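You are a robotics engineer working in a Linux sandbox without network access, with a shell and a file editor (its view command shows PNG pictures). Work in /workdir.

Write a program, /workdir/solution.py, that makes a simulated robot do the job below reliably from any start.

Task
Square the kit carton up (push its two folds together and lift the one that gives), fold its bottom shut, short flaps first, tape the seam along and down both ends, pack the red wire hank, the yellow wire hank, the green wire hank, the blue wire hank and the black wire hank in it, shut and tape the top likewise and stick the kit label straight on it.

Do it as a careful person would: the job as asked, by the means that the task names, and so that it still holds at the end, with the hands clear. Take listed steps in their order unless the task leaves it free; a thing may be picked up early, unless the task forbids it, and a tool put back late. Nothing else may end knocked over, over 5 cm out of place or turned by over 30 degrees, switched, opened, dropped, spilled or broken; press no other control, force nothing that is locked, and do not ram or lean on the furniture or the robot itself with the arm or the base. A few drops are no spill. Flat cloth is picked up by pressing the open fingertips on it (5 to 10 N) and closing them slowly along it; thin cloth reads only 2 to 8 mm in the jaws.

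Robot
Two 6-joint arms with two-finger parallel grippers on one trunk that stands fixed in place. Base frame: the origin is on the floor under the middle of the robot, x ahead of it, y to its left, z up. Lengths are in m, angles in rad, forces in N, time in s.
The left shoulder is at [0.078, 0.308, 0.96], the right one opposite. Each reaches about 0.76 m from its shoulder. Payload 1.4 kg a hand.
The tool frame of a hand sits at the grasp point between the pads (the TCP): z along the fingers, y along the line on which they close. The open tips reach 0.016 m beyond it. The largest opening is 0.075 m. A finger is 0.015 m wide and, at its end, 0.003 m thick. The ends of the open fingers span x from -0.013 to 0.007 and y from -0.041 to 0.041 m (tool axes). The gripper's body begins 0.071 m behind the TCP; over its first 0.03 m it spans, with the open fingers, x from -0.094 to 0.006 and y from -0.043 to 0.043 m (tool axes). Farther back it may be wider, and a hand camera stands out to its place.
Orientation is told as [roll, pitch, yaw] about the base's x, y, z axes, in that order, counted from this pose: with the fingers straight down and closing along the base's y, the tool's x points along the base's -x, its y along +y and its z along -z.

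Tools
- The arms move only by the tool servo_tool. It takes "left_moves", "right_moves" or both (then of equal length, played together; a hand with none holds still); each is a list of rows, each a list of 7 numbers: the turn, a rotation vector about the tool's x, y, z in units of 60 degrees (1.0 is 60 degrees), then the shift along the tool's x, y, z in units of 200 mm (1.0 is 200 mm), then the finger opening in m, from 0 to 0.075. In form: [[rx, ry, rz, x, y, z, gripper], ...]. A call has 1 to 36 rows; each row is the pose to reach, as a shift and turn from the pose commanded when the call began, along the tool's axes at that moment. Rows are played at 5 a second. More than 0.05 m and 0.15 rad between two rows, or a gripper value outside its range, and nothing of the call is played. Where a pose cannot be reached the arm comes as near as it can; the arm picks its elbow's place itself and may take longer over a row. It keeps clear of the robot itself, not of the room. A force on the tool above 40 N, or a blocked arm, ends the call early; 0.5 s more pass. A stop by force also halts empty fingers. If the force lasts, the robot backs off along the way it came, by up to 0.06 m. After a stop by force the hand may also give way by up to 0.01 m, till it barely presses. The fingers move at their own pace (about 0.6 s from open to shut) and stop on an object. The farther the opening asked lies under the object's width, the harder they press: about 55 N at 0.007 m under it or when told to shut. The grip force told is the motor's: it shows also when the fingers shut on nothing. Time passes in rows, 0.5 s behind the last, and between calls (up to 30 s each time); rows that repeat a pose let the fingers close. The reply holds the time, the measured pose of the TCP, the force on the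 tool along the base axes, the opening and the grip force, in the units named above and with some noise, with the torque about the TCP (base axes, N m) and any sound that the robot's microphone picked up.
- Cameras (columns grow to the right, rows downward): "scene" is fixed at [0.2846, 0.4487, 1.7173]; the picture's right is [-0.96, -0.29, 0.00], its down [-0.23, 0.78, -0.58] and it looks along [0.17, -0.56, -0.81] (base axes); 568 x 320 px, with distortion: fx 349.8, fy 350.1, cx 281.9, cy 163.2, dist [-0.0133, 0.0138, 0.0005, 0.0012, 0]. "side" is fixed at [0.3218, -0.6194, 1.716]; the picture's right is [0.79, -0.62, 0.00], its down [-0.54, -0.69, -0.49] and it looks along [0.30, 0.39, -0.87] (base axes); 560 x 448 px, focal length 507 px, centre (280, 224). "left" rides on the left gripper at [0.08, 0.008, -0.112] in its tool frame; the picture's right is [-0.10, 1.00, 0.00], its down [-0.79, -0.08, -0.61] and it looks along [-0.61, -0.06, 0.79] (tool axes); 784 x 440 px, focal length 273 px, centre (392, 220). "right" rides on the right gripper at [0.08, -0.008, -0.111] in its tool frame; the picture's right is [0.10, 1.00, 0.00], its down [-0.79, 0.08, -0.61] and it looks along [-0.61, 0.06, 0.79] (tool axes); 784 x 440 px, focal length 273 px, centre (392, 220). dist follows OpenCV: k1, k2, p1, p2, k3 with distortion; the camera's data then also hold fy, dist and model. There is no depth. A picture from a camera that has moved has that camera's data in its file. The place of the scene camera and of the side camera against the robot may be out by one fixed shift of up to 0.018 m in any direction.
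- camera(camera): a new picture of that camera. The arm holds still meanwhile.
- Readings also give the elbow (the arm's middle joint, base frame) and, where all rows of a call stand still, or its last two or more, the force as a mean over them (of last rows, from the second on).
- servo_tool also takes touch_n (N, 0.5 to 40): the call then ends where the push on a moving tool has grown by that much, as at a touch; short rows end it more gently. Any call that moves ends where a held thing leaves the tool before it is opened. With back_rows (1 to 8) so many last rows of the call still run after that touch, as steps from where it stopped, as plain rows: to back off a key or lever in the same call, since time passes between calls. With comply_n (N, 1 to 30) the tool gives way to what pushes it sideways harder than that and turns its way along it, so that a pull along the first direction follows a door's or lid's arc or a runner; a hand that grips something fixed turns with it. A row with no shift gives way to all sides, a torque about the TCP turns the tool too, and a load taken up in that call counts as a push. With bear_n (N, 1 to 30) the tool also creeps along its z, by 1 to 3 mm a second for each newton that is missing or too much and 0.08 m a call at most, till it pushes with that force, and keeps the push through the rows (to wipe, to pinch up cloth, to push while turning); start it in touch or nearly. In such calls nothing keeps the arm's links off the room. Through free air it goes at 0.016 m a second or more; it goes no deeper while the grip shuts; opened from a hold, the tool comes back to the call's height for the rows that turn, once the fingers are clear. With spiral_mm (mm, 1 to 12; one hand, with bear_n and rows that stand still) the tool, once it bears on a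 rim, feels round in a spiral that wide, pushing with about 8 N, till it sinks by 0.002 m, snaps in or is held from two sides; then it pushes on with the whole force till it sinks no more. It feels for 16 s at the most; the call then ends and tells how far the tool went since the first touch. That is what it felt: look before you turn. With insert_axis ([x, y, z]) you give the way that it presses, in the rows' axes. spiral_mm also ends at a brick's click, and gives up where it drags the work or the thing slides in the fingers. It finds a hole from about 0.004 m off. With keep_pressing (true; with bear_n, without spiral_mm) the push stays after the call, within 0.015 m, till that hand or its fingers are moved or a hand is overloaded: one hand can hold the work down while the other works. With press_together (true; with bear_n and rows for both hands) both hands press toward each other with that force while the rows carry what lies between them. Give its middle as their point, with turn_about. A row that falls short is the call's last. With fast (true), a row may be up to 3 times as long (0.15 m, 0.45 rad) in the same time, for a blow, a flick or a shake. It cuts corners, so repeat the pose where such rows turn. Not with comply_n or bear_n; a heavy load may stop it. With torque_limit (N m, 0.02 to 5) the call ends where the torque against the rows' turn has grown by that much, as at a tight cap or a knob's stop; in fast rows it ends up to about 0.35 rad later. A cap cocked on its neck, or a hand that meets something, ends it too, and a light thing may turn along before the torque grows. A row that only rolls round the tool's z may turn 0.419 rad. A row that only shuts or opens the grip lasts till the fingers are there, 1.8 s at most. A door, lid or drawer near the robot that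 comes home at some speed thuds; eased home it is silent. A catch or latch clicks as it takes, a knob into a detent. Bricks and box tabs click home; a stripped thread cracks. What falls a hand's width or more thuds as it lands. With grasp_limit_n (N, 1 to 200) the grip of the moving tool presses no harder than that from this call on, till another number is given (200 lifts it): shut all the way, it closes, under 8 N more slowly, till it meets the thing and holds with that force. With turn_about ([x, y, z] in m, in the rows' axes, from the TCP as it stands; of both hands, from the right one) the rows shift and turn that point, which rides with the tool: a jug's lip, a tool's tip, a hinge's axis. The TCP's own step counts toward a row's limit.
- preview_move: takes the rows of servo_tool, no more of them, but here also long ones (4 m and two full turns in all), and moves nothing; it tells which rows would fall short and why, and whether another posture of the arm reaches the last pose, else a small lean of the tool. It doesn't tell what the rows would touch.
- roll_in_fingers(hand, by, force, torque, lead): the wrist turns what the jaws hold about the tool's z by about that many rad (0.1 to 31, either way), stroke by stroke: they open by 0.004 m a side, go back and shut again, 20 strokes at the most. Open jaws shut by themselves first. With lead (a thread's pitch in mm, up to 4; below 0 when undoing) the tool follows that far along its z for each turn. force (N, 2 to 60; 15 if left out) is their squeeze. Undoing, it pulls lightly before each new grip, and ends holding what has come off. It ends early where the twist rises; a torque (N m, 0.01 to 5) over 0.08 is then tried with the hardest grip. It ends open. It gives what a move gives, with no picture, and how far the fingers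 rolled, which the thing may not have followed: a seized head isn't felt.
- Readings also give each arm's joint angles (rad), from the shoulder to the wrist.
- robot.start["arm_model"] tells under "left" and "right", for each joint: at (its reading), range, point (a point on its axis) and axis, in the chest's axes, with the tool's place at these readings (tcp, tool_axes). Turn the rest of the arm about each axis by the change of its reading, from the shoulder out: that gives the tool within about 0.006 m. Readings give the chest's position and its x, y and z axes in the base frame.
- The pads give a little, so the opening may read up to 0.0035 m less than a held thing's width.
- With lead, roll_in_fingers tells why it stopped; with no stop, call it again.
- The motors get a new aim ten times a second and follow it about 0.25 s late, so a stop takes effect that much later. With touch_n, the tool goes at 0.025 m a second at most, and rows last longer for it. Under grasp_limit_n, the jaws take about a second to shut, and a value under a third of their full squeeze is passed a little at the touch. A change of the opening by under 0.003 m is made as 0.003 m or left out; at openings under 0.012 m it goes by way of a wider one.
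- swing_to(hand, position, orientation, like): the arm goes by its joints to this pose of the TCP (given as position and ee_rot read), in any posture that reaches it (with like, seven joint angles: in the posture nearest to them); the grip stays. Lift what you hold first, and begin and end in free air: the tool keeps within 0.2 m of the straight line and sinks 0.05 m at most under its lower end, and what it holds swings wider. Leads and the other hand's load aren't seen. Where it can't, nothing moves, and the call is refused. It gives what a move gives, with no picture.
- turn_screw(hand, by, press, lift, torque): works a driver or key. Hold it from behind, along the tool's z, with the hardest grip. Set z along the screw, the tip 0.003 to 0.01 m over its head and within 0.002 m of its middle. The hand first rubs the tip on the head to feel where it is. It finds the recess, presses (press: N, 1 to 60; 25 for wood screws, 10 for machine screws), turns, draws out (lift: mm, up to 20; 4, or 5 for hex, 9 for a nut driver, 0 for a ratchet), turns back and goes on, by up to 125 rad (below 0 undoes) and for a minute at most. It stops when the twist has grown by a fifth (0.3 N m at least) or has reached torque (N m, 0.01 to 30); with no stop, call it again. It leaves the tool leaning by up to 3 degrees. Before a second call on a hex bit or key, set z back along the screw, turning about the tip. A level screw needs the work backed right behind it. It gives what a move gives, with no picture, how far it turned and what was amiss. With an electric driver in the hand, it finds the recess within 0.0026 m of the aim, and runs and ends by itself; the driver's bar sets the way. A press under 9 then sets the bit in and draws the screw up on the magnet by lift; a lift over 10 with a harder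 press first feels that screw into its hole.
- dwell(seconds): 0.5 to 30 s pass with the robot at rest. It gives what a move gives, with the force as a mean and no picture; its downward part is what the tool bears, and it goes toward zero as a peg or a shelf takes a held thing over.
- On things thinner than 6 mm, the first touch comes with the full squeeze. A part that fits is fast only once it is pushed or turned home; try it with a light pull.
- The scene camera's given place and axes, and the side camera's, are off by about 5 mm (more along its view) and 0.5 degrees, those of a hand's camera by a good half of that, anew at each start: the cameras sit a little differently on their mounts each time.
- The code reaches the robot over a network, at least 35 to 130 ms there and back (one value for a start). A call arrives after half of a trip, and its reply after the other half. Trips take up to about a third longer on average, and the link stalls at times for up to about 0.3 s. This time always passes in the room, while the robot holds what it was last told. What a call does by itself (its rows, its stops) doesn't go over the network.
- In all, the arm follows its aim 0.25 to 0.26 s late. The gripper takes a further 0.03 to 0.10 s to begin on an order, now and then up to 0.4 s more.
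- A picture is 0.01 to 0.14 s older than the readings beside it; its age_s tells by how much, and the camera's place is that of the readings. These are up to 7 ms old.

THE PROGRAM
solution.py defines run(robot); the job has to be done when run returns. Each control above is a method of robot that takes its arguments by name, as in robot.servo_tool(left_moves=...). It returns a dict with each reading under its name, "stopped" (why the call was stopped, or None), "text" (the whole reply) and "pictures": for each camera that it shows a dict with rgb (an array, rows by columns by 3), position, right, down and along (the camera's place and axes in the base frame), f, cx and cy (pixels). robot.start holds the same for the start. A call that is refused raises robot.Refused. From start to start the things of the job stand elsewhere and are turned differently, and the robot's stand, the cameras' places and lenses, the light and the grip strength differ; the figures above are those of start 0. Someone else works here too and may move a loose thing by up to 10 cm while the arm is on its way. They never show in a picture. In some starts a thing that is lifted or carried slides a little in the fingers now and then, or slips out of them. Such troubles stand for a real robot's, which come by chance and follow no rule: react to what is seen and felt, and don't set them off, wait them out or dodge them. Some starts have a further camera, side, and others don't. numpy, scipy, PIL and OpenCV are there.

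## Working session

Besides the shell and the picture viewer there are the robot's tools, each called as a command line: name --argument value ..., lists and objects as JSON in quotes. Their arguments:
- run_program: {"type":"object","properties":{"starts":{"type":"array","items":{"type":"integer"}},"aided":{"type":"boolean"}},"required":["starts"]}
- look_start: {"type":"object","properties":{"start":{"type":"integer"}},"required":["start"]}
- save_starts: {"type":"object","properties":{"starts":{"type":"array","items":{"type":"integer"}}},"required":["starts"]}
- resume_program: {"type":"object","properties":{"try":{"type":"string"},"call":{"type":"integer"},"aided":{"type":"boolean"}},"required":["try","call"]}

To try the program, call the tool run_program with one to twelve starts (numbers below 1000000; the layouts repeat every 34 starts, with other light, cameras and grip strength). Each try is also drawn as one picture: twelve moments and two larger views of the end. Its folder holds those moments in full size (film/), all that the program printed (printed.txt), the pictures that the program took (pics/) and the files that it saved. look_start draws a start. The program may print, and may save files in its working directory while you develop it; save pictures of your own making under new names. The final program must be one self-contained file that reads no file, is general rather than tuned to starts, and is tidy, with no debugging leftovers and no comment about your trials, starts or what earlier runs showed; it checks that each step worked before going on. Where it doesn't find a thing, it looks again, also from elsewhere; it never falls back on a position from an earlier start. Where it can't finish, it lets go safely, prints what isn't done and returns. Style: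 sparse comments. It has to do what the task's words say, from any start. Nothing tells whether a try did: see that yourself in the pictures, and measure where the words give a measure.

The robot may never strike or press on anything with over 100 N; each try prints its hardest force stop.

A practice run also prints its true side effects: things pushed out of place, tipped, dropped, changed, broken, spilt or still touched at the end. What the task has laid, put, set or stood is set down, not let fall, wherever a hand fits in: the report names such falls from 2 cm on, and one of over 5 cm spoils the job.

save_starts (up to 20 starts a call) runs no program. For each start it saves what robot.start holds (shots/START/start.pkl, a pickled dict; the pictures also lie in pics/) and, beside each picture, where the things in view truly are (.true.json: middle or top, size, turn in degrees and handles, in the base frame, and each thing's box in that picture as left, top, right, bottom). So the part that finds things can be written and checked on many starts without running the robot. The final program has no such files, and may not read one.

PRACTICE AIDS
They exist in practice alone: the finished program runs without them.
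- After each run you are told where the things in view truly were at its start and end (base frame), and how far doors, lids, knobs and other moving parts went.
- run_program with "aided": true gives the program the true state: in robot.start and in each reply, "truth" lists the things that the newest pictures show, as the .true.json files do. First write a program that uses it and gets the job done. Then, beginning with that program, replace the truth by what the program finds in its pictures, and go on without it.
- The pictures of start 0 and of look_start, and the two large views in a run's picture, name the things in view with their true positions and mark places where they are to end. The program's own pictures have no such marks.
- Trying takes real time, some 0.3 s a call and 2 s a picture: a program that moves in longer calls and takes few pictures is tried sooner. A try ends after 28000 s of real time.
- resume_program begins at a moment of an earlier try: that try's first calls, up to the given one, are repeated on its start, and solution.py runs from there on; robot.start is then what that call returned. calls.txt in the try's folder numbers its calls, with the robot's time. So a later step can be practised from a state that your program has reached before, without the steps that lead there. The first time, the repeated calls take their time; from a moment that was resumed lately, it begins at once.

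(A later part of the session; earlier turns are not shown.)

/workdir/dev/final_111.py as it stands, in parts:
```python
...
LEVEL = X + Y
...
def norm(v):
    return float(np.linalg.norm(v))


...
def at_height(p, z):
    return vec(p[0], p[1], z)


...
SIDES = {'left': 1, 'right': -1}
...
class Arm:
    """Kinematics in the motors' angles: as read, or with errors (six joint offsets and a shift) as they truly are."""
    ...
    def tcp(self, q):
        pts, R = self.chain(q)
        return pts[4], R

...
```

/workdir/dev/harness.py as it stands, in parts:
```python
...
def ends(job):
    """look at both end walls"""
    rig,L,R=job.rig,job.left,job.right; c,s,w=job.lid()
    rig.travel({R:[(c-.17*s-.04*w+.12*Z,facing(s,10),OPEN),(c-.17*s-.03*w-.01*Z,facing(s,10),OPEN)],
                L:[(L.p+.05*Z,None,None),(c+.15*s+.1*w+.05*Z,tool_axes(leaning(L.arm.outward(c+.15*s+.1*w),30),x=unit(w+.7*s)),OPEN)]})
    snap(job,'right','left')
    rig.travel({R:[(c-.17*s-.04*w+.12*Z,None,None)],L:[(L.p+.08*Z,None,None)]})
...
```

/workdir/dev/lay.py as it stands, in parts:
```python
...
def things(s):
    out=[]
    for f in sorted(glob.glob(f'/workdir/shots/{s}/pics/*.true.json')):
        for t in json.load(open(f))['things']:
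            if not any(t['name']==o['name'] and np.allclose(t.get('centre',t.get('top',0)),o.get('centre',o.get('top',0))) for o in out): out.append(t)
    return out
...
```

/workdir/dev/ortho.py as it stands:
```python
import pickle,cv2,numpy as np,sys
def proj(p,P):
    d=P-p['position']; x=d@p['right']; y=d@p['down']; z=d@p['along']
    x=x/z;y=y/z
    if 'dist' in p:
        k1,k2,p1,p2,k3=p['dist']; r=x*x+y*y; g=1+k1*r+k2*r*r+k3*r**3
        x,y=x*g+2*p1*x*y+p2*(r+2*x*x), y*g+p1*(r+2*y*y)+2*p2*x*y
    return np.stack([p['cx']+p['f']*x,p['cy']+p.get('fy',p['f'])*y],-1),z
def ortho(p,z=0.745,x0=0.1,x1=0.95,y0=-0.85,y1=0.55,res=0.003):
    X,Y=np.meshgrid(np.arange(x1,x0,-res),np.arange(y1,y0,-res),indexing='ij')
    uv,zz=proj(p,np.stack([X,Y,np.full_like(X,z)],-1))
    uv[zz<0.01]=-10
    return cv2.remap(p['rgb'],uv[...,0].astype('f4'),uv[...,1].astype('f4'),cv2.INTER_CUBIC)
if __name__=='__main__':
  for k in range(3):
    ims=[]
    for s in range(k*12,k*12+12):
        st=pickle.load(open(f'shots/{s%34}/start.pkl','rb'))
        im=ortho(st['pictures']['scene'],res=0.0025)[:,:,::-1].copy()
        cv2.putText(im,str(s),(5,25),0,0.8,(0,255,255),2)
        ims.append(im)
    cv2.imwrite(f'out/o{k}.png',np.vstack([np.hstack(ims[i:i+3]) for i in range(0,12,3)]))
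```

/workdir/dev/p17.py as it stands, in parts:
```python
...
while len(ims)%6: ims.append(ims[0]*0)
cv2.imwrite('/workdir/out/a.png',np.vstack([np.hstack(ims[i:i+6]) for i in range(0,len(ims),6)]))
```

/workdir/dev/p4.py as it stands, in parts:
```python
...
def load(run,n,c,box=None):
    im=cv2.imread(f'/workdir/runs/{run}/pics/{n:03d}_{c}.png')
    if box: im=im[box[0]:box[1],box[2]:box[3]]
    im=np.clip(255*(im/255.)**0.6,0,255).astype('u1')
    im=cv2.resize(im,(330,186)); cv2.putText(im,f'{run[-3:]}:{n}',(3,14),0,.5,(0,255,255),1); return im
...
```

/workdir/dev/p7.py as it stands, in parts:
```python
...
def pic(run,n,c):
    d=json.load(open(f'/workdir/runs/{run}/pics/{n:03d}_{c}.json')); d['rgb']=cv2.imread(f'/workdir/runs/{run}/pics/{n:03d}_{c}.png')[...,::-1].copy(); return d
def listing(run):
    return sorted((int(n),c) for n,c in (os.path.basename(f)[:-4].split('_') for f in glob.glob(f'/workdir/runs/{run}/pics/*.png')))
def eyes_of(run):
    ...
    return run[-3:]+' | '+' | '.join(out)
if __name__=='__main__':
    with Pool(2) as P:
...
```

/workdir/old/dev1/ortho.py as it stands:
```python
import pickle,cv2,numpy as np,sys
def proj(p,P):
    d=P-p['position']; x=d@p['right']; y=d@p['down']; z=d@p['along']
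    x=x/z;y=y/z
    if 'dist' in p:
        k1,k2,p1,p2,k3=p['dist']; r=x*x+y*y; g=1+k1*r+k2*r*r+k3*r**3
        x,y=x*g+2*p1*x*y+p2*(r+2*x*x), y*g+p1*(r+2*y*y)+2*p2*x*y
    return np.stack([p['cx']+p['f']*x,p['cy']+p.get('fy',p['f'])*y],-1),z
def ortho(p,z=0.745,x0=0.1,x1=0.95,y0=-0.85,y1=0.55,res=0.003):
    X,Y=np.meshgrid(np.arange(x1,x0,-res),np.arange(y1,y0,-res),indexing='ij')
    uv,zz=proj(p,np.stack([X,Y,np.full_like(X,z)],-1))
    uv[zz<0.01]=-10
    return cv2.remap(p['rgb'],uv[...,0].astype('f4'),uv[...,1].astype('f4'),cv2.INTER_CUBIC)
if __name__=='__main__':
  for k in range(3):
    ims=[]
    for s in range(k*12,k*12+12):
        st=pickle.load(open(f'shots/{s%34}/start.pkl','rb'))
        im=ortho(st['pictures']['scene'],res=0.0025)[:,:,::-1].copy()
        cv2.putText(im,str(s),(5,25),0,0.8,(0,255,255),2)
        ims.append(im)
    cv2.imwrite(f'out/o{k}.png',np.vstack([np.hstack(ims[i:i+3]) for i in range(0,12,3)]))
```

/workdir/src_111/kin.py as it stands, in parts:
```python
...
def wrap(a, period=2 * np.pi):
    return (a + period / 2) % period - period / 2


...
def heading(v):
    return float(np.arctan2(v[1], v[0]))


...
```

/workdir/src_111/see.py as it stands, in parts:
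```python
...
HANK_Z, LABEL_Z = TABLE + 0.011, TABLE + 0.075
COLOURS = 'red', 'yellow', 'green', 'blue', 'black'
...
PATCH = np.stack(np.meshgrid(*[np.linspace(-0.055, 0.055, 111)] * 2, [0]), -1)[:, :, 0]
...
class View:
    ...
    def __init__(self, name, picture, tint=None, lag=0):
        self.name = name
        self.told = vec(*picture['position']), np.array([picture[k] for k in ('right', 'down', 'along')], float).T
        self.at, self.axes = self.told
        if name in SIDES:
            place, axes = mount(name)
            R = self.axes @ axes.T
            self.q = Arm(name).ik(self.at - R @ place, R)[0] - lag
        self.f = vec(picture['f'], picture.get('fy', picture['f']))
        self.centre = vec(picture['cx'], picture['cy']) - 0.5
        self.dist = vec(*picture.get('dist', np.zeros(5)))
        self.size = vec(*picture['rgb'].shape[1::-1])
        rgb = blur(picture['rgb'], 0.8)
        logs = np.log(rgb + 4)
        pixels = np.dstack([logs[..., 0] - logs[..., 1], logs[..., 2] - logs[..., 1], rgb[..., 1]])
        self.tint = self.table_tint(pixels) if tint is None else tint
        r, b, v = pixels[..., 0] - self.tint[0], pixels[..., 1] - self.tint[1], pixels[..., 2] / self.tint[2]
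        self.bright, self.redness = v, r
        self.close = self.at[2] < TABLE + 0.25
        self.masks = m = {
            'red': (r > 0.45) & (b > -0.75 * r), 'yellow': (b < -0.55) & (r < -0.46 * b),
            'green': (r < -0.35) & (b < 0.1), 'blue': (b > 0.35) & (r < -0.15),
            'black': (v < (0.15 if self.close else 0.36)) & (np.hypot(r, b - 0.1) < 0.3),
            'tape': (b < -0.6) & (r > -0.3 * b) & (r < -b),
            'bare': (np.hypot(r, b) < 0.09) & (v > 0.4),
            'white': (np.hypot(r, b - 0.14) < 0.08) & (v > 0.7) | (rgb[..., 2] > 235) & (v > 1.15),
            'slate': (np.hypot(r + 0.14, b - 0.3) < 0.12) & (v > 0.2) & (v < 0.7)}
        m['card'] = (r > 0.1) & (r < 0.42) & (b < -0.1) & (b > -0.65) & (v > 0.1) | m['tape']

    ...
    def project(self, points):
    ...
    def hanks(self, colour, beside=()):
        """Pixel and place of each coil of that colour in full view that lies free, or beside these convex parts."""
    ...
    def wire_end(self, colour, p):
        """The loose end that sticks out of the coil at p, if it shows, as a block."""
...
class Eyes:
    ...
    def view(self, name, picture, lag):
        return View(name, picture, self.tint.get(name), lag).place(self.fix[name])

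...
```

run_program --starts '[135,132,137,138]' --aided true

```text
start 135: the program ran to its end; ended at 256 s after 178 calls; force stops 1, the hardest at 40 N; side effects: none; picture: runs/113_start135/film.png
truly, at the start (base frame, m): kit carton middle [0.342, -0.102, 0.742], turned -79.0 degrees; wire hank middle [0.307, 0.076, 0.753], turned -59.0 degrees; kit carton inside top [0.303, -0.11, 0.813], turned -79.0 degrees; wire hank middle [0.314, 0.349, 0.753], turned 154.0 degrees; wire hank middle [0.3, 0.186, 0.753], turned 95.0 degrees; wire hank middle [0.529, 0.041, 0.753], turned -3.0 degrees; wire hank middle [0.397, 0.238, 0.753], turned -99.0 degrees; kit label middle [0.484, 0.204, 0.815], turned -114.0 degrees; kit carton left bottom flap middle [0.26, -0.087, 0.748], turned to 0.0 degrees (shut 90.0, open 0.0); kit carton left wall middle [0.336, -0.073, 0.748], turned to 2.0 degrees (shut 90.0, open 0.0); kit carton front bottom flap middle [0.262, -0.117, 0.742], turned to 0.0 degrees (shut 90.0, open 0.0); label feeder middle [0.518, 0.188, 0.777], turned -114.0 degrees; kit carton left top flap middle [0.412, -0.058, 0.748], turned to 0.0 degrees (shut 90.0, open 0.0); kit carton front top flap middle [0.422, -0.087, 0.742], turned to 0.0 degrees (shut 90.0, open 0.0); kit carton back bottom flap middle [0.288, -0.255, 0.751], turned to 0.0 degrees (shut 90.0, open 0.0); kit carton back wall middle [0.368, -0.24, 0.751], turned to 178.0 degrees (shut 90.0, open 0.0)
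truly, at the end (base frame, m): kit carton middle [0.342, -0.102, 0.742], turned -79.0 degrees; wire hank middle [0.35, 0.038, 0.753], turned -37.0 degrees; kit carton inside top [0.303, -0.11, 0.813], turned -79.0 degrees; wire hank middle [0.306, 0.312, 0.753], turned 163.0 degrees; wire hank middle [0.3, 0.186, 0.753], turned 95.0 degrees; wire hank middle [0.505, 0.055, 0.753], turned 66.0 degrees; wire hank middle [0.366, 0.233, 0.751], turned -12.0 degrees; kit label middle [0.484, 0.204, 0.815], turned -114.0 degrees; label feeder middle [0.518, 0.188, 0.777], turned -114.0 degrees; kit carton back bottom flap middle [0.288, -0.255, 0.751], turned to 0.0 degrees (shut 90.0, open 0.0); kit carton right bottom flap middle [0.298, -0.284, 0.744], turned to -0.0 degrees (shut 90.0, open 0.0); kit carton back wall middle [0.368, -0.24, 0.751], turned to 178.0 degrees (shut 90.0, open 0.0); kit carton right wall middle [0.374, -0.27, 0.744], turned to 2.0 degrees (shut 90.0, open 0.0); kit carton back top flap middle [0.448, -0.225, 0.751], turned to 0.0 degrees (shut 90.0, open 0.0); kit carton right top flap middle [0.45, -0.255, 0.744], turned to -0.0 degrees (shut 90.0, open 0.0); kit carton front bottom flap middle [0.262, -0.117, 0.742], turned to 0.0 degrees (shut 90.0, open 0.0)
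truly, parts that move: kit carton left bottom flap turns from 90 (shut) to 0 (open) degrees: 0 at the start, 0 to 0 on the way, 0 at the end; kit carton left wall turns from 90 (shut) to 0 (open) degrees: 2 at the start, 2 to 2 on the way, 2 at the end; kit carton front bottom flap turns from 90 (shut) to 0 (open) degrees: 0 at the start, 0 to 0 on the way, 0 at the end; kit carton left top flap turns from 90 (shut) to 0 (open) degrees: 0 at the start, 0 to 0 on the way, 0 at the end; kit carton front top flap turns from 90 (shut) to 0 (open) degrees: 0 at the start, 0 to 0 on the way, 0 at the end; kit carton back bottom flap turns from 90 (shut) to 0 (open) degrees: 0 at the start, 0 to 0 on the way, 0 at the end; kit carton back wall turns from 90 (shut) to 0 (open) degrees: 178 at the start, 178 to 178 on the way, 178 at the end; kit carton back top flap turns from 90 (shut) to 0 (open) degrees: 0 at the start, 0 to 0 on the way, 0 at the end
survey 0.7255157966582919
Carton lying [ 0.352 -0.173] [-79.   1.   0.   0.   0.   0.] 954 [0. 0.]
Gun  [ 0.541 -0.543] [1.] 143 [0.04 0.04]
Label  [0.482 0.204] [-24.] 195 [0.06 0.05]
plan [ 0.45 -0.23  0.74] [ 0.4  -0.13  0.74] [ 0.41 -0.1   0.74] [ 0.47 -0.12  0.74]
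X blue s 1.00 dz -0.003 open 0.023 0.023 fingers 0.00 0
X blue s 1.00 dz -0.001 open 0.050 0.050 fingers 0.17 -1.0
X   out 0.22
X   x 0.19
X   roll 0.00
X red s 1.00 dz -0.000 open 0.035 0.009 fingers 0.00 0
X red s 1.00 dz -0.002 open 0.063 0.063 fingers 0.00 0
X yellow s 0.99 dz -0.001 open 0.048 0.048 fingers 0.22 -1.0
X   out 0.00
X yellow s 0.97 dz -0.000 open 0.056 0.056 fingers 0.00 0
X green not on 0.8885543840001123
X black s 1.00 dz -0.001 open 0.056 0.056 fingers 0.83 1.0
X   out 0.83
X   x 0.85
X   roll 0.82
X   unroll 0.82
X   squeeze 0.84

start 132: the program ran to its end; ended at 242 s after 161 calls; force stops 0; side effects: none; picture: runs/113_start132/film.png
truly, at the start (base frame, m): kit carton middle [0.42, -0.078, 0.742], turned -59.0 degrees; wire hank middle [0.267, 0.066, 0.753], turned -16.0 degrees; kit carton inside top [0.386, -0.098, 0.813], turned -59.0 degrees; wire hank middle [0.383, 0.238, 0.753], turned -114.0 degrees; wire hank middle [0.495, 0.249, 0.753], turned 168.0 degrees; wire hank middle [0.348, 0.146, 0.753], turned 165.0 degrees; wire hank middle [0.279, 0.309, 0.753], turned -165.0 degrees; kit label middle [0.549, 0.108, 0.815], turned -91.0 degrees; kit carton left bottom flap middle [0.338, -0.092, 0.748], turned to 0.0 degrees (shut 90.0, open 0.0); kit carton front bottom flap middle [0.35, -0.12, 0.742], turned to 0.0 degrees (shut 90.0, open 0.0); kit carton left wall middle [0.404, -0.052, 0.748], turned to 2.0 degrees (shut 90.0, open 0.0); kit carton left top flap middle [0.471, -0.013, 0.748], turned to 0.0 degrees (shut 90.0, open 0.0); kit carton front top flap middle [0.49, -0.037, 0.742], turned to 0.0 degrees (shut 90.0, open 0.0); kit carton back bottom flap middle [0.421, -0.24, 0.751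], turned to 0.0 degrees (shut 90.0, open 0.0); kit carton back wall middle [0.491, -0.199, 0.751], turned to 178.0 degrees (shut 90.0, open 0.0); kit carton back top flap middle [0.561, -0.157, 0.751], turned to 0.0 degrees (shut 90.0, open 0.0)
truly, at the end (base frame, m): wire hank middle [0.296, 0.076, 0.751], turned -174.0 degrees; kit carton inside top [0.386, -0.098, 0.813], turned -59.0 degrees; wire hank middle [0.393, 0.236, 0.753], turned -106.0 degrees; wire hank middle [0.508, 0.238, 0.753], turned -173.0 degrees; wire hank middle [0.363, 0.163, 0.753], turned -177.0 degrees; wire hank middle [0.279, 0.305, 0.753], turned -150.0 degrees; kit label middle [0.549, 0.108, 0.815], turned -91.0 degrees; kit carton back bottom flap middle [0.421, -0.24, 0.751], turned to 0.0 degrees (shut 90.0, open 0.0); kit carton front bottom flap middle [0.35, -0.12, 0.742], turned to 0.0 degrees (shut 90.0, open 0.0); kit carton left bottom flap middle [0.338, -0.092, 0.748], turned to 0.0 degrees (shut 90.0, open 0.0); kit carton back wall middle [0.491, -0.199, 0.751], turned to 178.0 degrees (shut 90.0, open 0.0); red tape gun middle [0.437, -0.55, 0.769], turned 24.0 degrees; kit carton left wall middle [0.404, -0.052, 0.748], turned to 2.0 degrees (shut 90.0, open 0.0); kit carton back top flap middle [0.561, -0.157, 0.751], turned to 0.0 degrees (shut 90.0, open 0.0); kit carton front top flap middle [0.49, -0.037, 0.742], turned to 0.0 degrees (shut 90.0, open 0.0); label feeder middle [0.587, 0.107, 0.777], turned -91.0 degrees
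truly, parts that move: kit carton left bottom flap turns from 90 (shut) to 0 (open) degrees: 0 at the start, 0 to 0 on the way, 0 at the end; kit carton front bottom flap turns from 90 (shut) to 0 (open) degrees: 0 at the start, 0 to 0 on the way, 0 at the end; kit carton left wall turns from 90 (shut) to 0 (open) degrees: 2 at the start, 2 to 2 on the way, 2 at the end; kit carton left top flap turns from 90 (shut) to 0 (open) degrees: 0 at the start, 0 to 0 on the way, 0 at the end; kit carton front top flap turns from 90 (shut) to 0 (open) degrees: 0 at the start, 0 to 0 on the way, 0 at the end; kit carton back bottom flap turns from 90 (shut) to 0 (open) degrees: 0 at the start, 0 to 0 on the way, 0 at the end; kit carton back wall turns from 90 (shut) to 0 (open) degrees: 178 at the start, 178 to 178 on the way, 178 at the end; kit carton back top flap turns from 90 (shut) to 0 (open) degrees: 0 at the start, 0 to 0 on the way, 0 at the end
survey 0.7267738941299972
Carton lying [ 0.45 -0.14] [-59.   1.   0.   0.   0.   0.] 1110 [0. 0.]
Gun  [ 0.462 -0.528] [25.] 190 [0.   0.02]
Label  [0.544 0.109] [-2.] 147 [0.11 0.14]
plan [ 0.39 -0.2   0.74] [ 0.4  -0.13  0.74] [ 0.41 -0.1   0.74] [ 0.47 -0.14  0.74]
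X blue s 1.00 dz -0.001 open 0.048 0.048 fingers 0.00 0
X blue s 1.00 dz 0.001 open 0.048 0.048 fingers 0.00 0
X red s 0.99 dz -0.000 open 0.044 0.044 fingers 0.00 0
X red s 0.99 dz 0.001 open 0.030 0.024 fingers 0.00 0
X yellow s 1.00 dz 0.001 open 0.049 0.049 fingers 0.00 0
X yellow s 1.00 dz -0.000 open 0.052 0.052 fingers 0.00 0
X green s 1.00 dz 0.000 open 0.047 0.047 fingers 0.00 0
X green s 1.00 dz -0.000 open 0.047 0.047 fingers 0.00 0
X black s 1.00 dz 0.001 open 0.065 0.065 fingers 0.00 0
X black s 1.00 dz 0.000 open 0.048 0.048 fingers 0.00 0

start 137: the program ran to its end; ended at 204 s after 138 calls; force stops 1, the hardest at 40 N; side effects: none; picture: runs/113_start137/film.png
truly, at the start (base frame, m): wire hank middle [0.359, 0.211, 0.753], turned -12.0 degrees; kit carton inside top [0.506, -0.068, 0.813], turned -173.0 degrees; wire hank middle [0.456, 0.174, 0.753], turned 29.0 degrees; wire hank middle [0.366, 0.363, 0.753], turned 41.0 degrees; wire hank middle [0.465, 0.083, 0.753], turned -2.0 degrees; wire hank middle [0.455, 0.261, 0.753], turned 154.0 degrees; kit label middle [0.561, 0.173, 0.815], turned -90.0 degrees; kit carton back bottom flap middle [0.362, -0.044, 0.751], turned to 0.0 degrees (shut 90.0, open 0.0); kit carton right bottom flap middle [0.332, -0.052, 0.744], turned to -0.0 degrees (shut 90.0, open 0.0); kit carton back wall middle [0.372, -0.125, 0.751], turned to 178.0 degrees (shut 90.0, open 0.0); kit carton back top flap middle [0.382, -0.205, 0.751], turned to 0.0 degrees (shut 90.0, open 0.0); kit carton right top flap middle [0.352, -0.205, 0.744], turned to -0.0 degrees (shut 90.0, open 0.0); kit carton front bottom flap middle [0.501, -0.027, 0.742], turned to 0.0 degrees (shut 90.0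, open 0.0); kit carton left bottom flap middle [0.531, -0.027, 0.748], turned to 0.0 degrees (shut 90.0, open 0.0); kit carton left wall middle [0.541, -0.103, 0.748], turned to 2.0 degrees (shut 90.0, open 0.0); kit carton front top flap middle [0.521, -0.188, 0.742], turned to 0.0 degrees (shut 90.0, open 0.0)
truly, at the end (base frame, m): wire hank middle [0.349, 0.208, 0.753], turned 1.0 degrees; kit carton inside top [0.506, -0.068, 0.813], turned -173.0 degrees; wire hank middle [0.456, 0.174, 0.753], turned 29.0 degrees; wire hank middle [0.373, 0.371, 0.753], turned 27.0 degrees; wire hank middle [0.435, 0.032, 0.751], turned -105.0 degrees; wire hank middle [0.444, 0.27, 0.753], turned -176.0 degrees; kit label middle [0.561, 0.173, 0.815], turned -90.0 degrees; kit carton right top flap middle [0.352, -0.205, 0.744], turned to -0.0 degrees (shut 90.0, open 0.0); kit carton back top flap middle [0.382, -0.205, 0.751], turned to 0.0 degrees (shut 90.0, open 0.0); kit carton right wall middle [0.342, -0.129, 0.744], turned to 2.0 degrees (shut 90.0, open 0.0); kit carton back wall middle [0.372, -0.125, 0.751], turned to 178.0 degrees (shut 90.0, open 0.0); red tape gun middle [0.462, -0.473, 0.769], turned 10.0 degrees; kit carton front top flap middle [0.521, -0.188, 0.742], turned to 0.0 degrees (shut 90.0, open 0.0); kit carton right bottom flap middle [0.332, -0.052, 0.744], turned to -0.0 degrees (shut 90.0, open 0.0); kit carton back bottom flap middle [0.362, -0.044, 0.751], turned to 0.0 degrees (shut 90.0, open 0.0); kit carton left top flap middle [0.55, -0.18, 0.748], turned to 0.0 degrees (shut 90.0, open 0.0)
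truly, parts that move: kit carton back bottom flap turns from 90 (shut) to 0 (open) degrees: 0 at the start, 0 to 0 on the way, 0 at the end; kit carton right bottom flap turns from 90 (shut) to 0 (open) degrees: -0 at the start, -0 to -0 on the way, -0 at the end; kit carton back wall turns from 90 (shut) to 0 (open) degrees: 178 at the start, 178 to 178 on the way, 178 at the end; kit carton back top flap turns from 90 (shut) to 0 (open) degrees: 0 at the start, 0 to 0 on the way, 0 at the end; kit carton right top flap turns from 90 (shut) to 0 (open) degrees: -0 at the start, -0 to -0 on the way, -0 at the end; kit carton front bottom flap turns from 90 (shut) to 0 (open) degrees: 0 at the start, 0 to 0 on the way, 0 at the end; kit carton left bottom flap turns from 90 (shut) to 0 (open) degrees: 0 at the start, 0 to 0 on the way, 0 at the end; kit carton left wall turns from 90 (shut) to 0 (open) degrees: 2 at the start, 2 to 2 on the way, 2 at the end
survey 0.7114941636065618
Carton lying [ 0.442 -0.115] [-173.    2.    0.    0.   -0.   -0.] 1039 [0. 0.]
Gun  [ 0.498 -0.456] [11.] 333 [0.   0.05]
Label  [0.562 0.176] [-0.] 147 [0.06 0.03]
plan [ 0.37 -0.2   0.74] [ 0.4  -0.13  0.74] [ 0.41 -0.1   0.74] [ 0.48 -0.13  0.74]
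X blue s 0.99 dz -0.002 open 0.034 0.008 fingers 0.00 0
X blue no end
X red s 1.00 dz 0.000 open 0.065 0.065 fingers 0.00 0
X red s 1.00 dz 0.000 open 0.050 0.050 fingers 0.00 0
X yellow no end
X green s 1.00 dz 0.000 open 0.065 0.065 fingers 0.00 0
X green s 1.00 dz 0.000 open 0.065 0.065 fingers 0.00 0
X black s 1.00 dz 0.000 open 0.049 0.049 fingers 0.55 1.0
X   out 0.52
X   x 0.00
X black s 1.00 dz -0.002 open 0.047 0.047 fingers 0.00 0

start 138: the program ran to its end; ended at 147 s after 92 calls; force stops 0; side effects: hank red is still touched; picture: runs/113_start138/film.png
truly, at the start (base frame, m): kit carton middle [0.487, -0.207, 0.742], turned -104.0 degrees; wire hank middle [0.39, 0.002, 0.753], turned -91.0 degrees; kit carton inside top [0.448, -0.198, 0.813], turned -104.0 degrees; wire hank middle [0.41, 0.098, 0.753], turned -86.0 degrees; wire hank middle [0.482, 0.223, 0.753], turned 19.0 degrees; wire hank middle [0.514, 0.056, 0.753], turned 88.0 degrees; wire hank middle [0.358, 0.187, 0.753], turned -45.0 degrees; kit label middle [0.622, 0.119, 0.815], turned -83.0 degrees; kit carton left bottom flap middle [0.419, -0.159, 0.748], turned to 0.0 degrees (shut 90.0, open 0.0); kit carton front bottom flap middle [0.408, -0.187, 0.742], turned to 0.0 degrees (shut 90.0, open 0.0); kit carton left wall middle [0.494, -0.178, 0.748], turned to 2.0 degrees (shut 90.0, open 0.0); kit carton back bottom flap middle [0.374, -0.323, 0.751], turned to 0.0 degrees (shut 90.0, open 0.0); kit carton right bottom flap middle [0.37, -0.353, 0.744], turned to -0.0 degrees (shut 90.0, open 0.0); kit carton back wall middle [0.453, -0.343, 0.751], turned to 178.0 degrees (shut 90.0, open 0.0); kit carton left top flap middle [0.569,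 -0.197, 0.748], turned to 0.0 degrees (shut 90.0, open 0.0); kit carton right wall middle [0.445, -0.372, 0.744], turned to 2.0 degrees (shut 90.0, open 0.0)
truly, at the end (base frame, m): kit carton middle [0.487, -0.207, 0.742], turned -104.0 degrees; wire hank middle [0.405, 0.002, 0.823], turned -79.0 degrees; kit carton inside top [0.448, -0.198, 0.813], turned -104.0 degrees; wire hank middle [0.41, 0.098, 0.753], turned -86.0 degrees; wire hank middle [0.482, 0.223, 0.753], turned 19.0 degrees; wire hank middle [0.524, 0.044, 0.753], turned 109.0 degrees; wire hank middle [0.358, 0.187, 0.753], turned -45.0 degrees; kit label middle [0.622, 0.119, 0.815], turned -83.0 degrees; kit carton left bottom flap middle [0.419, -0.159, 0.748], turned to 0.0 degrees (shut 90.0, open 0.0); kit carton front bottom flap middle [0.408, -0.187, 0.742], turned to 0.0 degrees (shut 90.0, open 0.0); kit carton left wall middle [0.494, -0.178, 0.748], turned to 2.0 degrees (shut 90.0, open 0.0); kit carton back bottom flap middle [0.374, -0.323, 0.751], turned to 0.0 degrees (shut 90.0, open 0.0); kit carton right bottom flap middle [0.37, -0.353, 0.744], turned to -0.0 degrees (shut 90.0, open 0.0); kit carton left top flap middle [0.569, -0.197, 0.748], turned to 0.0 degrees (shut 90.0, open 0.0); label feeder middle [0.659, 0.124, 0.777], turned -83.0 degrees; kit carton back wall middle [0.453, -0.343, 0.751], turned to 178.0 degrees (shut 90.0, open 0.0)
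truly, parts that move: kit carton left bottom flap turns from 90 (shut) to 0 (open) degrees: 0 at the start, 0 to 0 on the way, 0 at the end; kit carton front bottom flap turns from 90 (shut) to 0 (open) degrees: 0 at the start, 0 to 0 on the way, 0 at the end; kit carton left wall turns from 90 (shut) to 0 (open) degrees: 2 at the start, 2 to 2 on the way, 2 at the end; kit carton back bottom flap turns from 90 (shut) to 0 (open) degrees: 0 at the start, 0 to 0 on the way, 0 at the end; kit carton right bottom flap turns from 90 (shut) to 0 (open) degrees: -0 at the start, -0 to -0 on the way, -0 at the end; kit carton back wall turns from 90 (shut) to 0 (open) degrees: 178 at the start, 178 to 178 on the way, 178 at the end; kit carton left top flap turns from 90 (shut) to 0 (open) degrees: 0 at the start, 0 to 0 on the way, 0 at the end; kit carton right wall turns from 90 (shut) to 0 (open) degrees: 2 at the start, 2 to 2 on the way, 2 at the end
survey 0.8084266774264234
Carton lying [ 0.465 -0.275] [-104.    1.    0.   -0.   -0.   -0.] 770 [0.   0.05]
Gun  [ 0.583 -0.492] [352.] 240 [0.   0.05]
Label  [0.617 0.123] [7.] 107 [0.12 0.02]
plan [ 0.45 -0.2   0.74] [ 0.4  -0.13  0.74] [ 0.41 -0.1   0.74] [ 0.46 -0.13  0.74]
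X blue s 1.00 dz -0.000 open 0.048 0.048 fingers 0.00 0
X blue s 1.00 dz -0.001 open 0.048 0.048 fingers 0.00 0
X red s 1.00 dz -0.000 open 0.050 0.050 fingers 0.52 1.0
X   out 0.54
X   x 0.54
X   roll 0.55
X   unroll 0.54
X   squeeze 0.49
```

```bash
cd /workdir/dev; cp final_111.py ../solution.py; grep -n "^PATCH" ../src/see.py; sed -n 140,172p ../src/see.py; cat > p21.py <<'E'
from p7 import *
def one(run):
    E=eyes_of(run); L=listing(run); nums={n:c for n,c in L if n}; out=[]
    for n,c in L:
        if n<20 or c not in SIDES or (c=='left' and nums.get(n+1)=='right') or (c=='right' and nums.get(n-1)=='left'): continue
        d=pic(run,n,c)
        if d['position'][2]>1.0: continue
        v=E.view(c,d,0); v.close=True; p,R=Arm(c,E.fix[c][6:]).tcp(v.q)
        if not 0.815<p[2]<0.85: continue
        aim=at_height(p+0.045*R[:,2]*LEVEL,HANK_Z)
        found=[(norm(h-aim),col,h) for col in COLOURS for uv,h in v.hanks(col,[]) if norm(h-aim)<0.03]
        if found: _,col,h=min(found,key=lambda f:f[0]); out.append((run,n,c,col,h,bool(v.wire_end(col,h)),v.wire_end(col,h),v.project(h[None])[0]))
    return out
if __name__=='__main__':
    with Pool(2) as P: res=sum(P.map(one,sys.argv[1:]),[])
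    pickle.dump(res,open('/workdir/out/ends.pkl','wb'))
    miss=[r for r in res if not r[5]]; print(len(res),len(miss)); ims=[]
    for run,n,c,col,h,_,_,uv in miss:
        im=cv2.getRectSubPix(pic(run,n,c)['rgb'][...,::-1].copy(),(170,150),tuple(map(float,uv)))
        im=cv2.resize(np.clip(im*1.5,0,255).astype('u1'),(255,225),interpolation=cv2.INTER_CUBIC); cv2.putText(im,f'{run[-3:]}:{n}{c[0]} {col}',(2,12),0,.45,(0,0,255),1); ims.append(im)
    while len(ims)%7: ims.append(np.zeros_like(ims[0]))
    cv2.imwrite('/workdir/out/a.png',np.vstack([np.hstack(ims[i:i+7]) for i in range(0,len(ims),7)]))
E
time python p21.py $(cd ../runs; ls -d 112_start* 110_start*)
```

```text
12:PATCH = np.stack(np.meshgrid(*[np.linspace(-0.055, 0.055, 111)] * 2, [0]), -1)[:, :, 0]

    def hanks(self, colour, beside=()):
        """Pixel and place of each coil of that colour in full view that lies free, or beside these convex parts."""
        known = self.silhouette(beside)
        # in the hand's shadow, yellow wire and card look alike
        own = self.masks[colour] | self.masks['card'] & (colour == 'yellow' and self.close)
        own = morph(own & ~(known & (colour in ('yellow', 'black'))), cv2.MORPH_CLOSE, 1)
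        labels, stats, middles = cv2.connectedComponentsWithStats(own.astype('u1'))[1:]
        found = []
        for i in np.flatnonzero(stats[1:, 4] > 30) + 1:
            p = self.on_level(middles[i], HANK_Z)
            ray = p - self.at
            if not (0.1 < p[0] < 0.9 and -0.8 < p[1] < 0.6 and -ray[2] > 0.4 * norm(ray)
                    and 0.025 < stats[i, 2:4].max() * self.depth(p) / self.f[0] < 0.16):
                continue
            uv = self.project(p + PATCH)
            body = morph(self.sample(labels, uv) == i, cv2.MORPH_OPEN, 1)
            body = morph(morph(body, cv2.MORPH_CLOSE, 4), cv2.MORPH_OPEN, 3).astype('u1')
            if body.sum() < 400:
                continue
            body = cv2.fillConvexPoly(body, cv2.convexHull(cv2.findNonZero(body)), 1) > 0
            if not 1100 < body.sum() < 5000 or self.sample(self.masks[colour], uv[body]).mean() < 0.12:
                continue
            ring = uv[morph(body, cv2.MORPH_DILATE, 9) & ~morph(body, cv2.MORPH_DILATE, 4)]
            hidden, (shade, share) = self.sample(known, ring), (0.12, 0.8) if self.close or beside else (0.28, 0.93)
            lit = (hidden | (self.sample(self.bright, ring) > shade)) & self.inside(ring)
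            bare = hidden | self.sample(self.masks['bare'], ring) | self.close
            middle, radius = cv2.minEnclosingCircle(PATCH[body][:, :2].astype('f4'))
            if lit.mean() > share and bare.mean() > 0.5 and hidden.mean() < 0.5 and body.sum() > 1.5e6 * radius ** 2:
                p = p + (vec(*middle, 0) if hidden.mean() > 0.1 else PATCH[body].mean(0))
                found.append((self.project(p), p))
        return found

236 18
real	1m16.926s
user	2m4.346s
sys	0m1.570s
```

View /workdir/out/a.png

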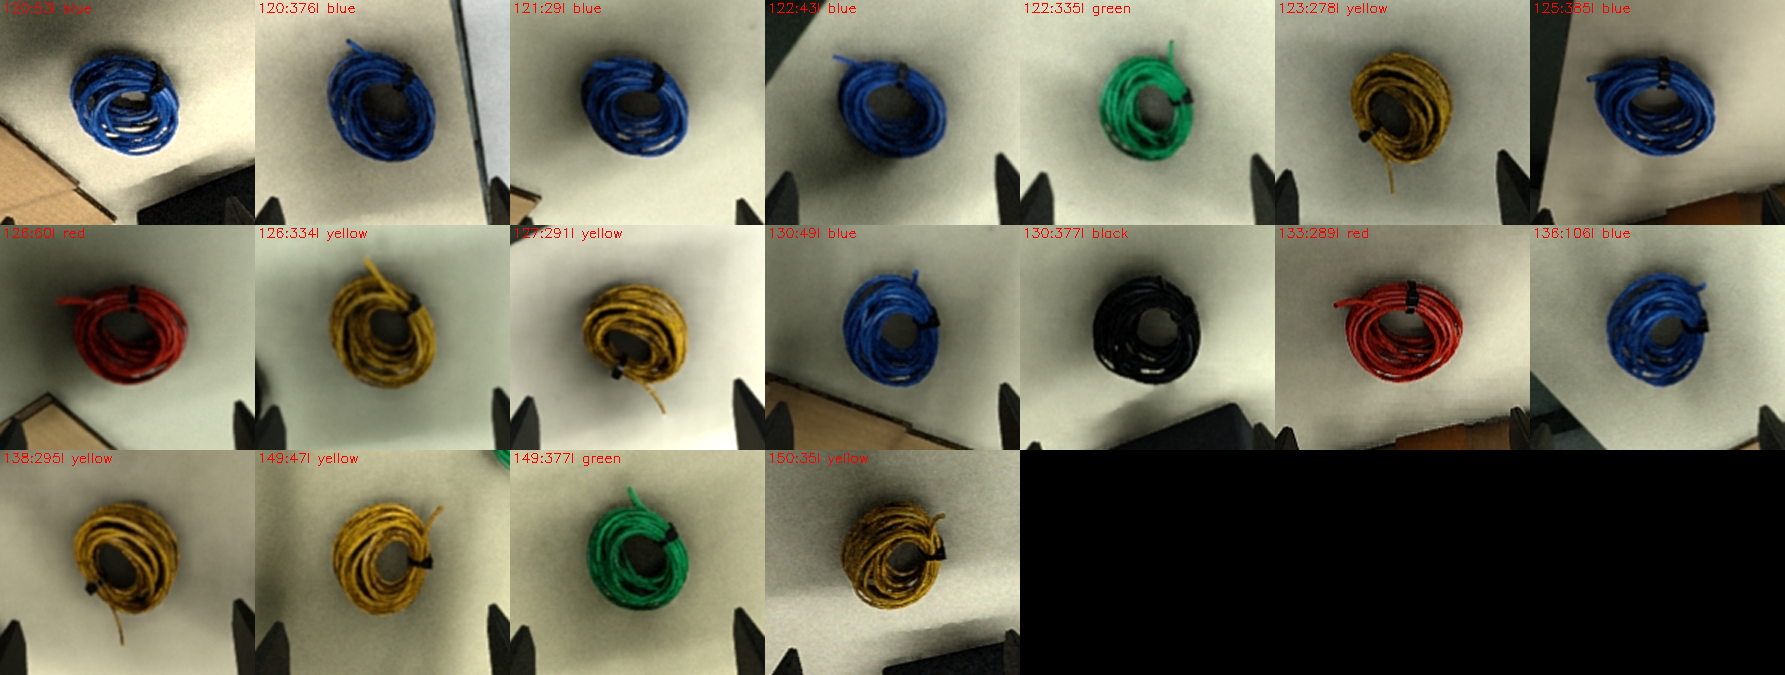

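```bash
cd /workdir/dev; cat > p22.py <<'E'
from p7 import *
from lay import things
res=pickle.load(open('/workdir/out/ends.pkl','rb'))
HS=(0,0.004,0.008,0.012)
def one(run):
    E=eyes_of(run); th=[t for t in things(int(run[-3:])%34) if 'hank' in t['name']]; out=[]
    for r,n,c,col,h,*_ in res:
        if r!=run: continue
        t=min(th,key=lambda t:norm((vec(*t['centre'])-h)[:2]))
        if norm((vec(*t['centre'])-h)[:2])>0.016: continue
        v=E.view(c,pic(run,n,c),0); v.close=True; row=[]
        for dz in HS:
            e=v.wire_end(col,h+dz*Z); row.append(np.degrees(wrap(np.arctan2(*e[0][2][::-1])-rad(t['yaw']))) if e else np.nan)
        out.append((run[-3:],n,col,np.degrees(wrap(heading(v.at-h)-rad(t['yaw']))),*row))
    return out
if __name__=='__main__':
    with Pool(2) as P: o=sum(P.map(one,sorted({r[0] for r in res})),[])
    pickle.dump(o,open('/workdir/out/ends2.pkl','wb'))
    for col in COLOURS:
        a=np.array([r[3:] for r in o if r[2]==col]); med=np.nanmedian(a[:,1:],0); d=(a[:,1:]-med+180)%360-180
        print(col,len(a),'med',med.round(),'miss',np.isnan(d).sum(0),'mad',np.nanmedian(abs(d),0).round(1),'p80',np.nanpercentile(abs(d),80,axis=0).round(1),'>25',(abs(d)>25).sum(0))
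E
time python p22.py
```

```text
red 33 med [50. 50. 50. 49.] miss [1 1 0 0] mad [3.  0.8 1.6 4.8] p80 [5.6 1.7 3.8 8.6] >25 [1 3 2 2]
yellow 25 med [117. 118. 119. 119.] miss [4 4 5 3] mad [3.4 0.8 2.3 5.5] p80 [ 5.5  1.9 23.8 29. ] >25 [2 1 4 5]
green 29 med [-168. -170. -170. -169.] miss [2 2 2 3] mad [2.7 1.1 0.6 2.8] p80 [5.5 2.1 1.9 6.4] >25 [1 2 2 3]
blue 31 med [-100.  -99.  -99.  -99.] miss [4 3 2 3] mad [2.5 0.8 1.2 3.5] p80 [ 7.2  1.4  5.9 14.1] >25 [1 1 3 4]
black 30 med [-34. -33. -31. -31.] miss [1 1 1 2] mad [1.9 0.7 2.1 4.3] p80 [ 6.3  3.9 11.4 33.7] >25 [1 4 5 6]
real	0m16.229s
user	0m27.963s
sys	0m0.461s
```

```bash
cd /workdir/dev; cat > p23.py <<'E'
from p7 import *
res=pickle.load(open('/workdir/out/ends.pkl','rb')); o=pickle.load(open('/workdir/out/ends2.pkl','rb'))
MED=dict(red=50,yellow=118,green=-170,blue=-99,black=-33); ims=[]
for s,n,col,cam,*a in o:
    d=(np.array(a)-MED[col]+180)%360-180
    if abs(d[0])>15 or abs(d[1])>15:
        run,n,c,col,h,*_=[r for r in res if r[0][-3:]==s and r[1]==n][0]
        E=eyes_of(run); P=pic(run,n,c); v=E.view(c,P,0); v.close=True
        uv=v.project(h+0.005*Z+PATCH).astype('f4'); im=cv2.remap(P['rgb'][...,::-1].copy(),uv[...,0],uv[...,1],1)
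        im=cv2.resize(np.clip(im*1.5,0,255).astype('u1'),(333,333),interpolation=cv2.INTER_CUBIC)
        for dz,cl in ((0,(0,0,255)),(0.004,(255,255,0))):
            e=v.wire_end(col,h+dz*Z)
            if e: cv2.circle(im,tuple(int(x) for x in 166+3000*(e[0][0]-h[:2])),10+int(dz*1000),cl,1)
        cv2.putText(im,f'{s}:{n} {col} {d[:2].round()}',(2,12),0,.45,(0,0,255),1); ims.append(im)
while len(ims)%5: ims.append(np.zeros_like(ims[0]))
cv2.imwrite('/workdir/out/a.png',np.vstack([np.hstack(ims[i:i+5]) for i in range(0,len(ims),5)]))
E
python p23.py; grep -n "def agreed" -A6 ../src/see.py; grep -n "def on_level" -A8 ../src/see.py
```

```text
434:def agreed(points, radius):
435-    """Indices of the largest group of points that lie together."""
436-    gaps = np.array([[norm(a - b) for a in points] for b in points])
437-    return np.flatnonzero(gaps[np.argmax(np.exp(-(gaps / radius) ** 2).sum(1))] < 1.5 * radius)
438-
439-
440-class Eyes:
110:    def on_level(self, uv, z):
111-        xy = (uv - self.centre) / self.f
112-        if self.dist.any():
113-            xy = cv2.undistortPoints(xy.reshape(1, 1, 2), np.eye(3), self.dist).ravel()
114-        ray = self.axes @ np.r_[xy, 1]
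115-        return self.at + ray * (z - self.at[2]) / min(ray[2], -1e-3)
116-
117-    def inside(self, uv, margin=1):
118-        return ((uv >= margin) & (uv <= self.size - 1 - margin)).all(-1)
```

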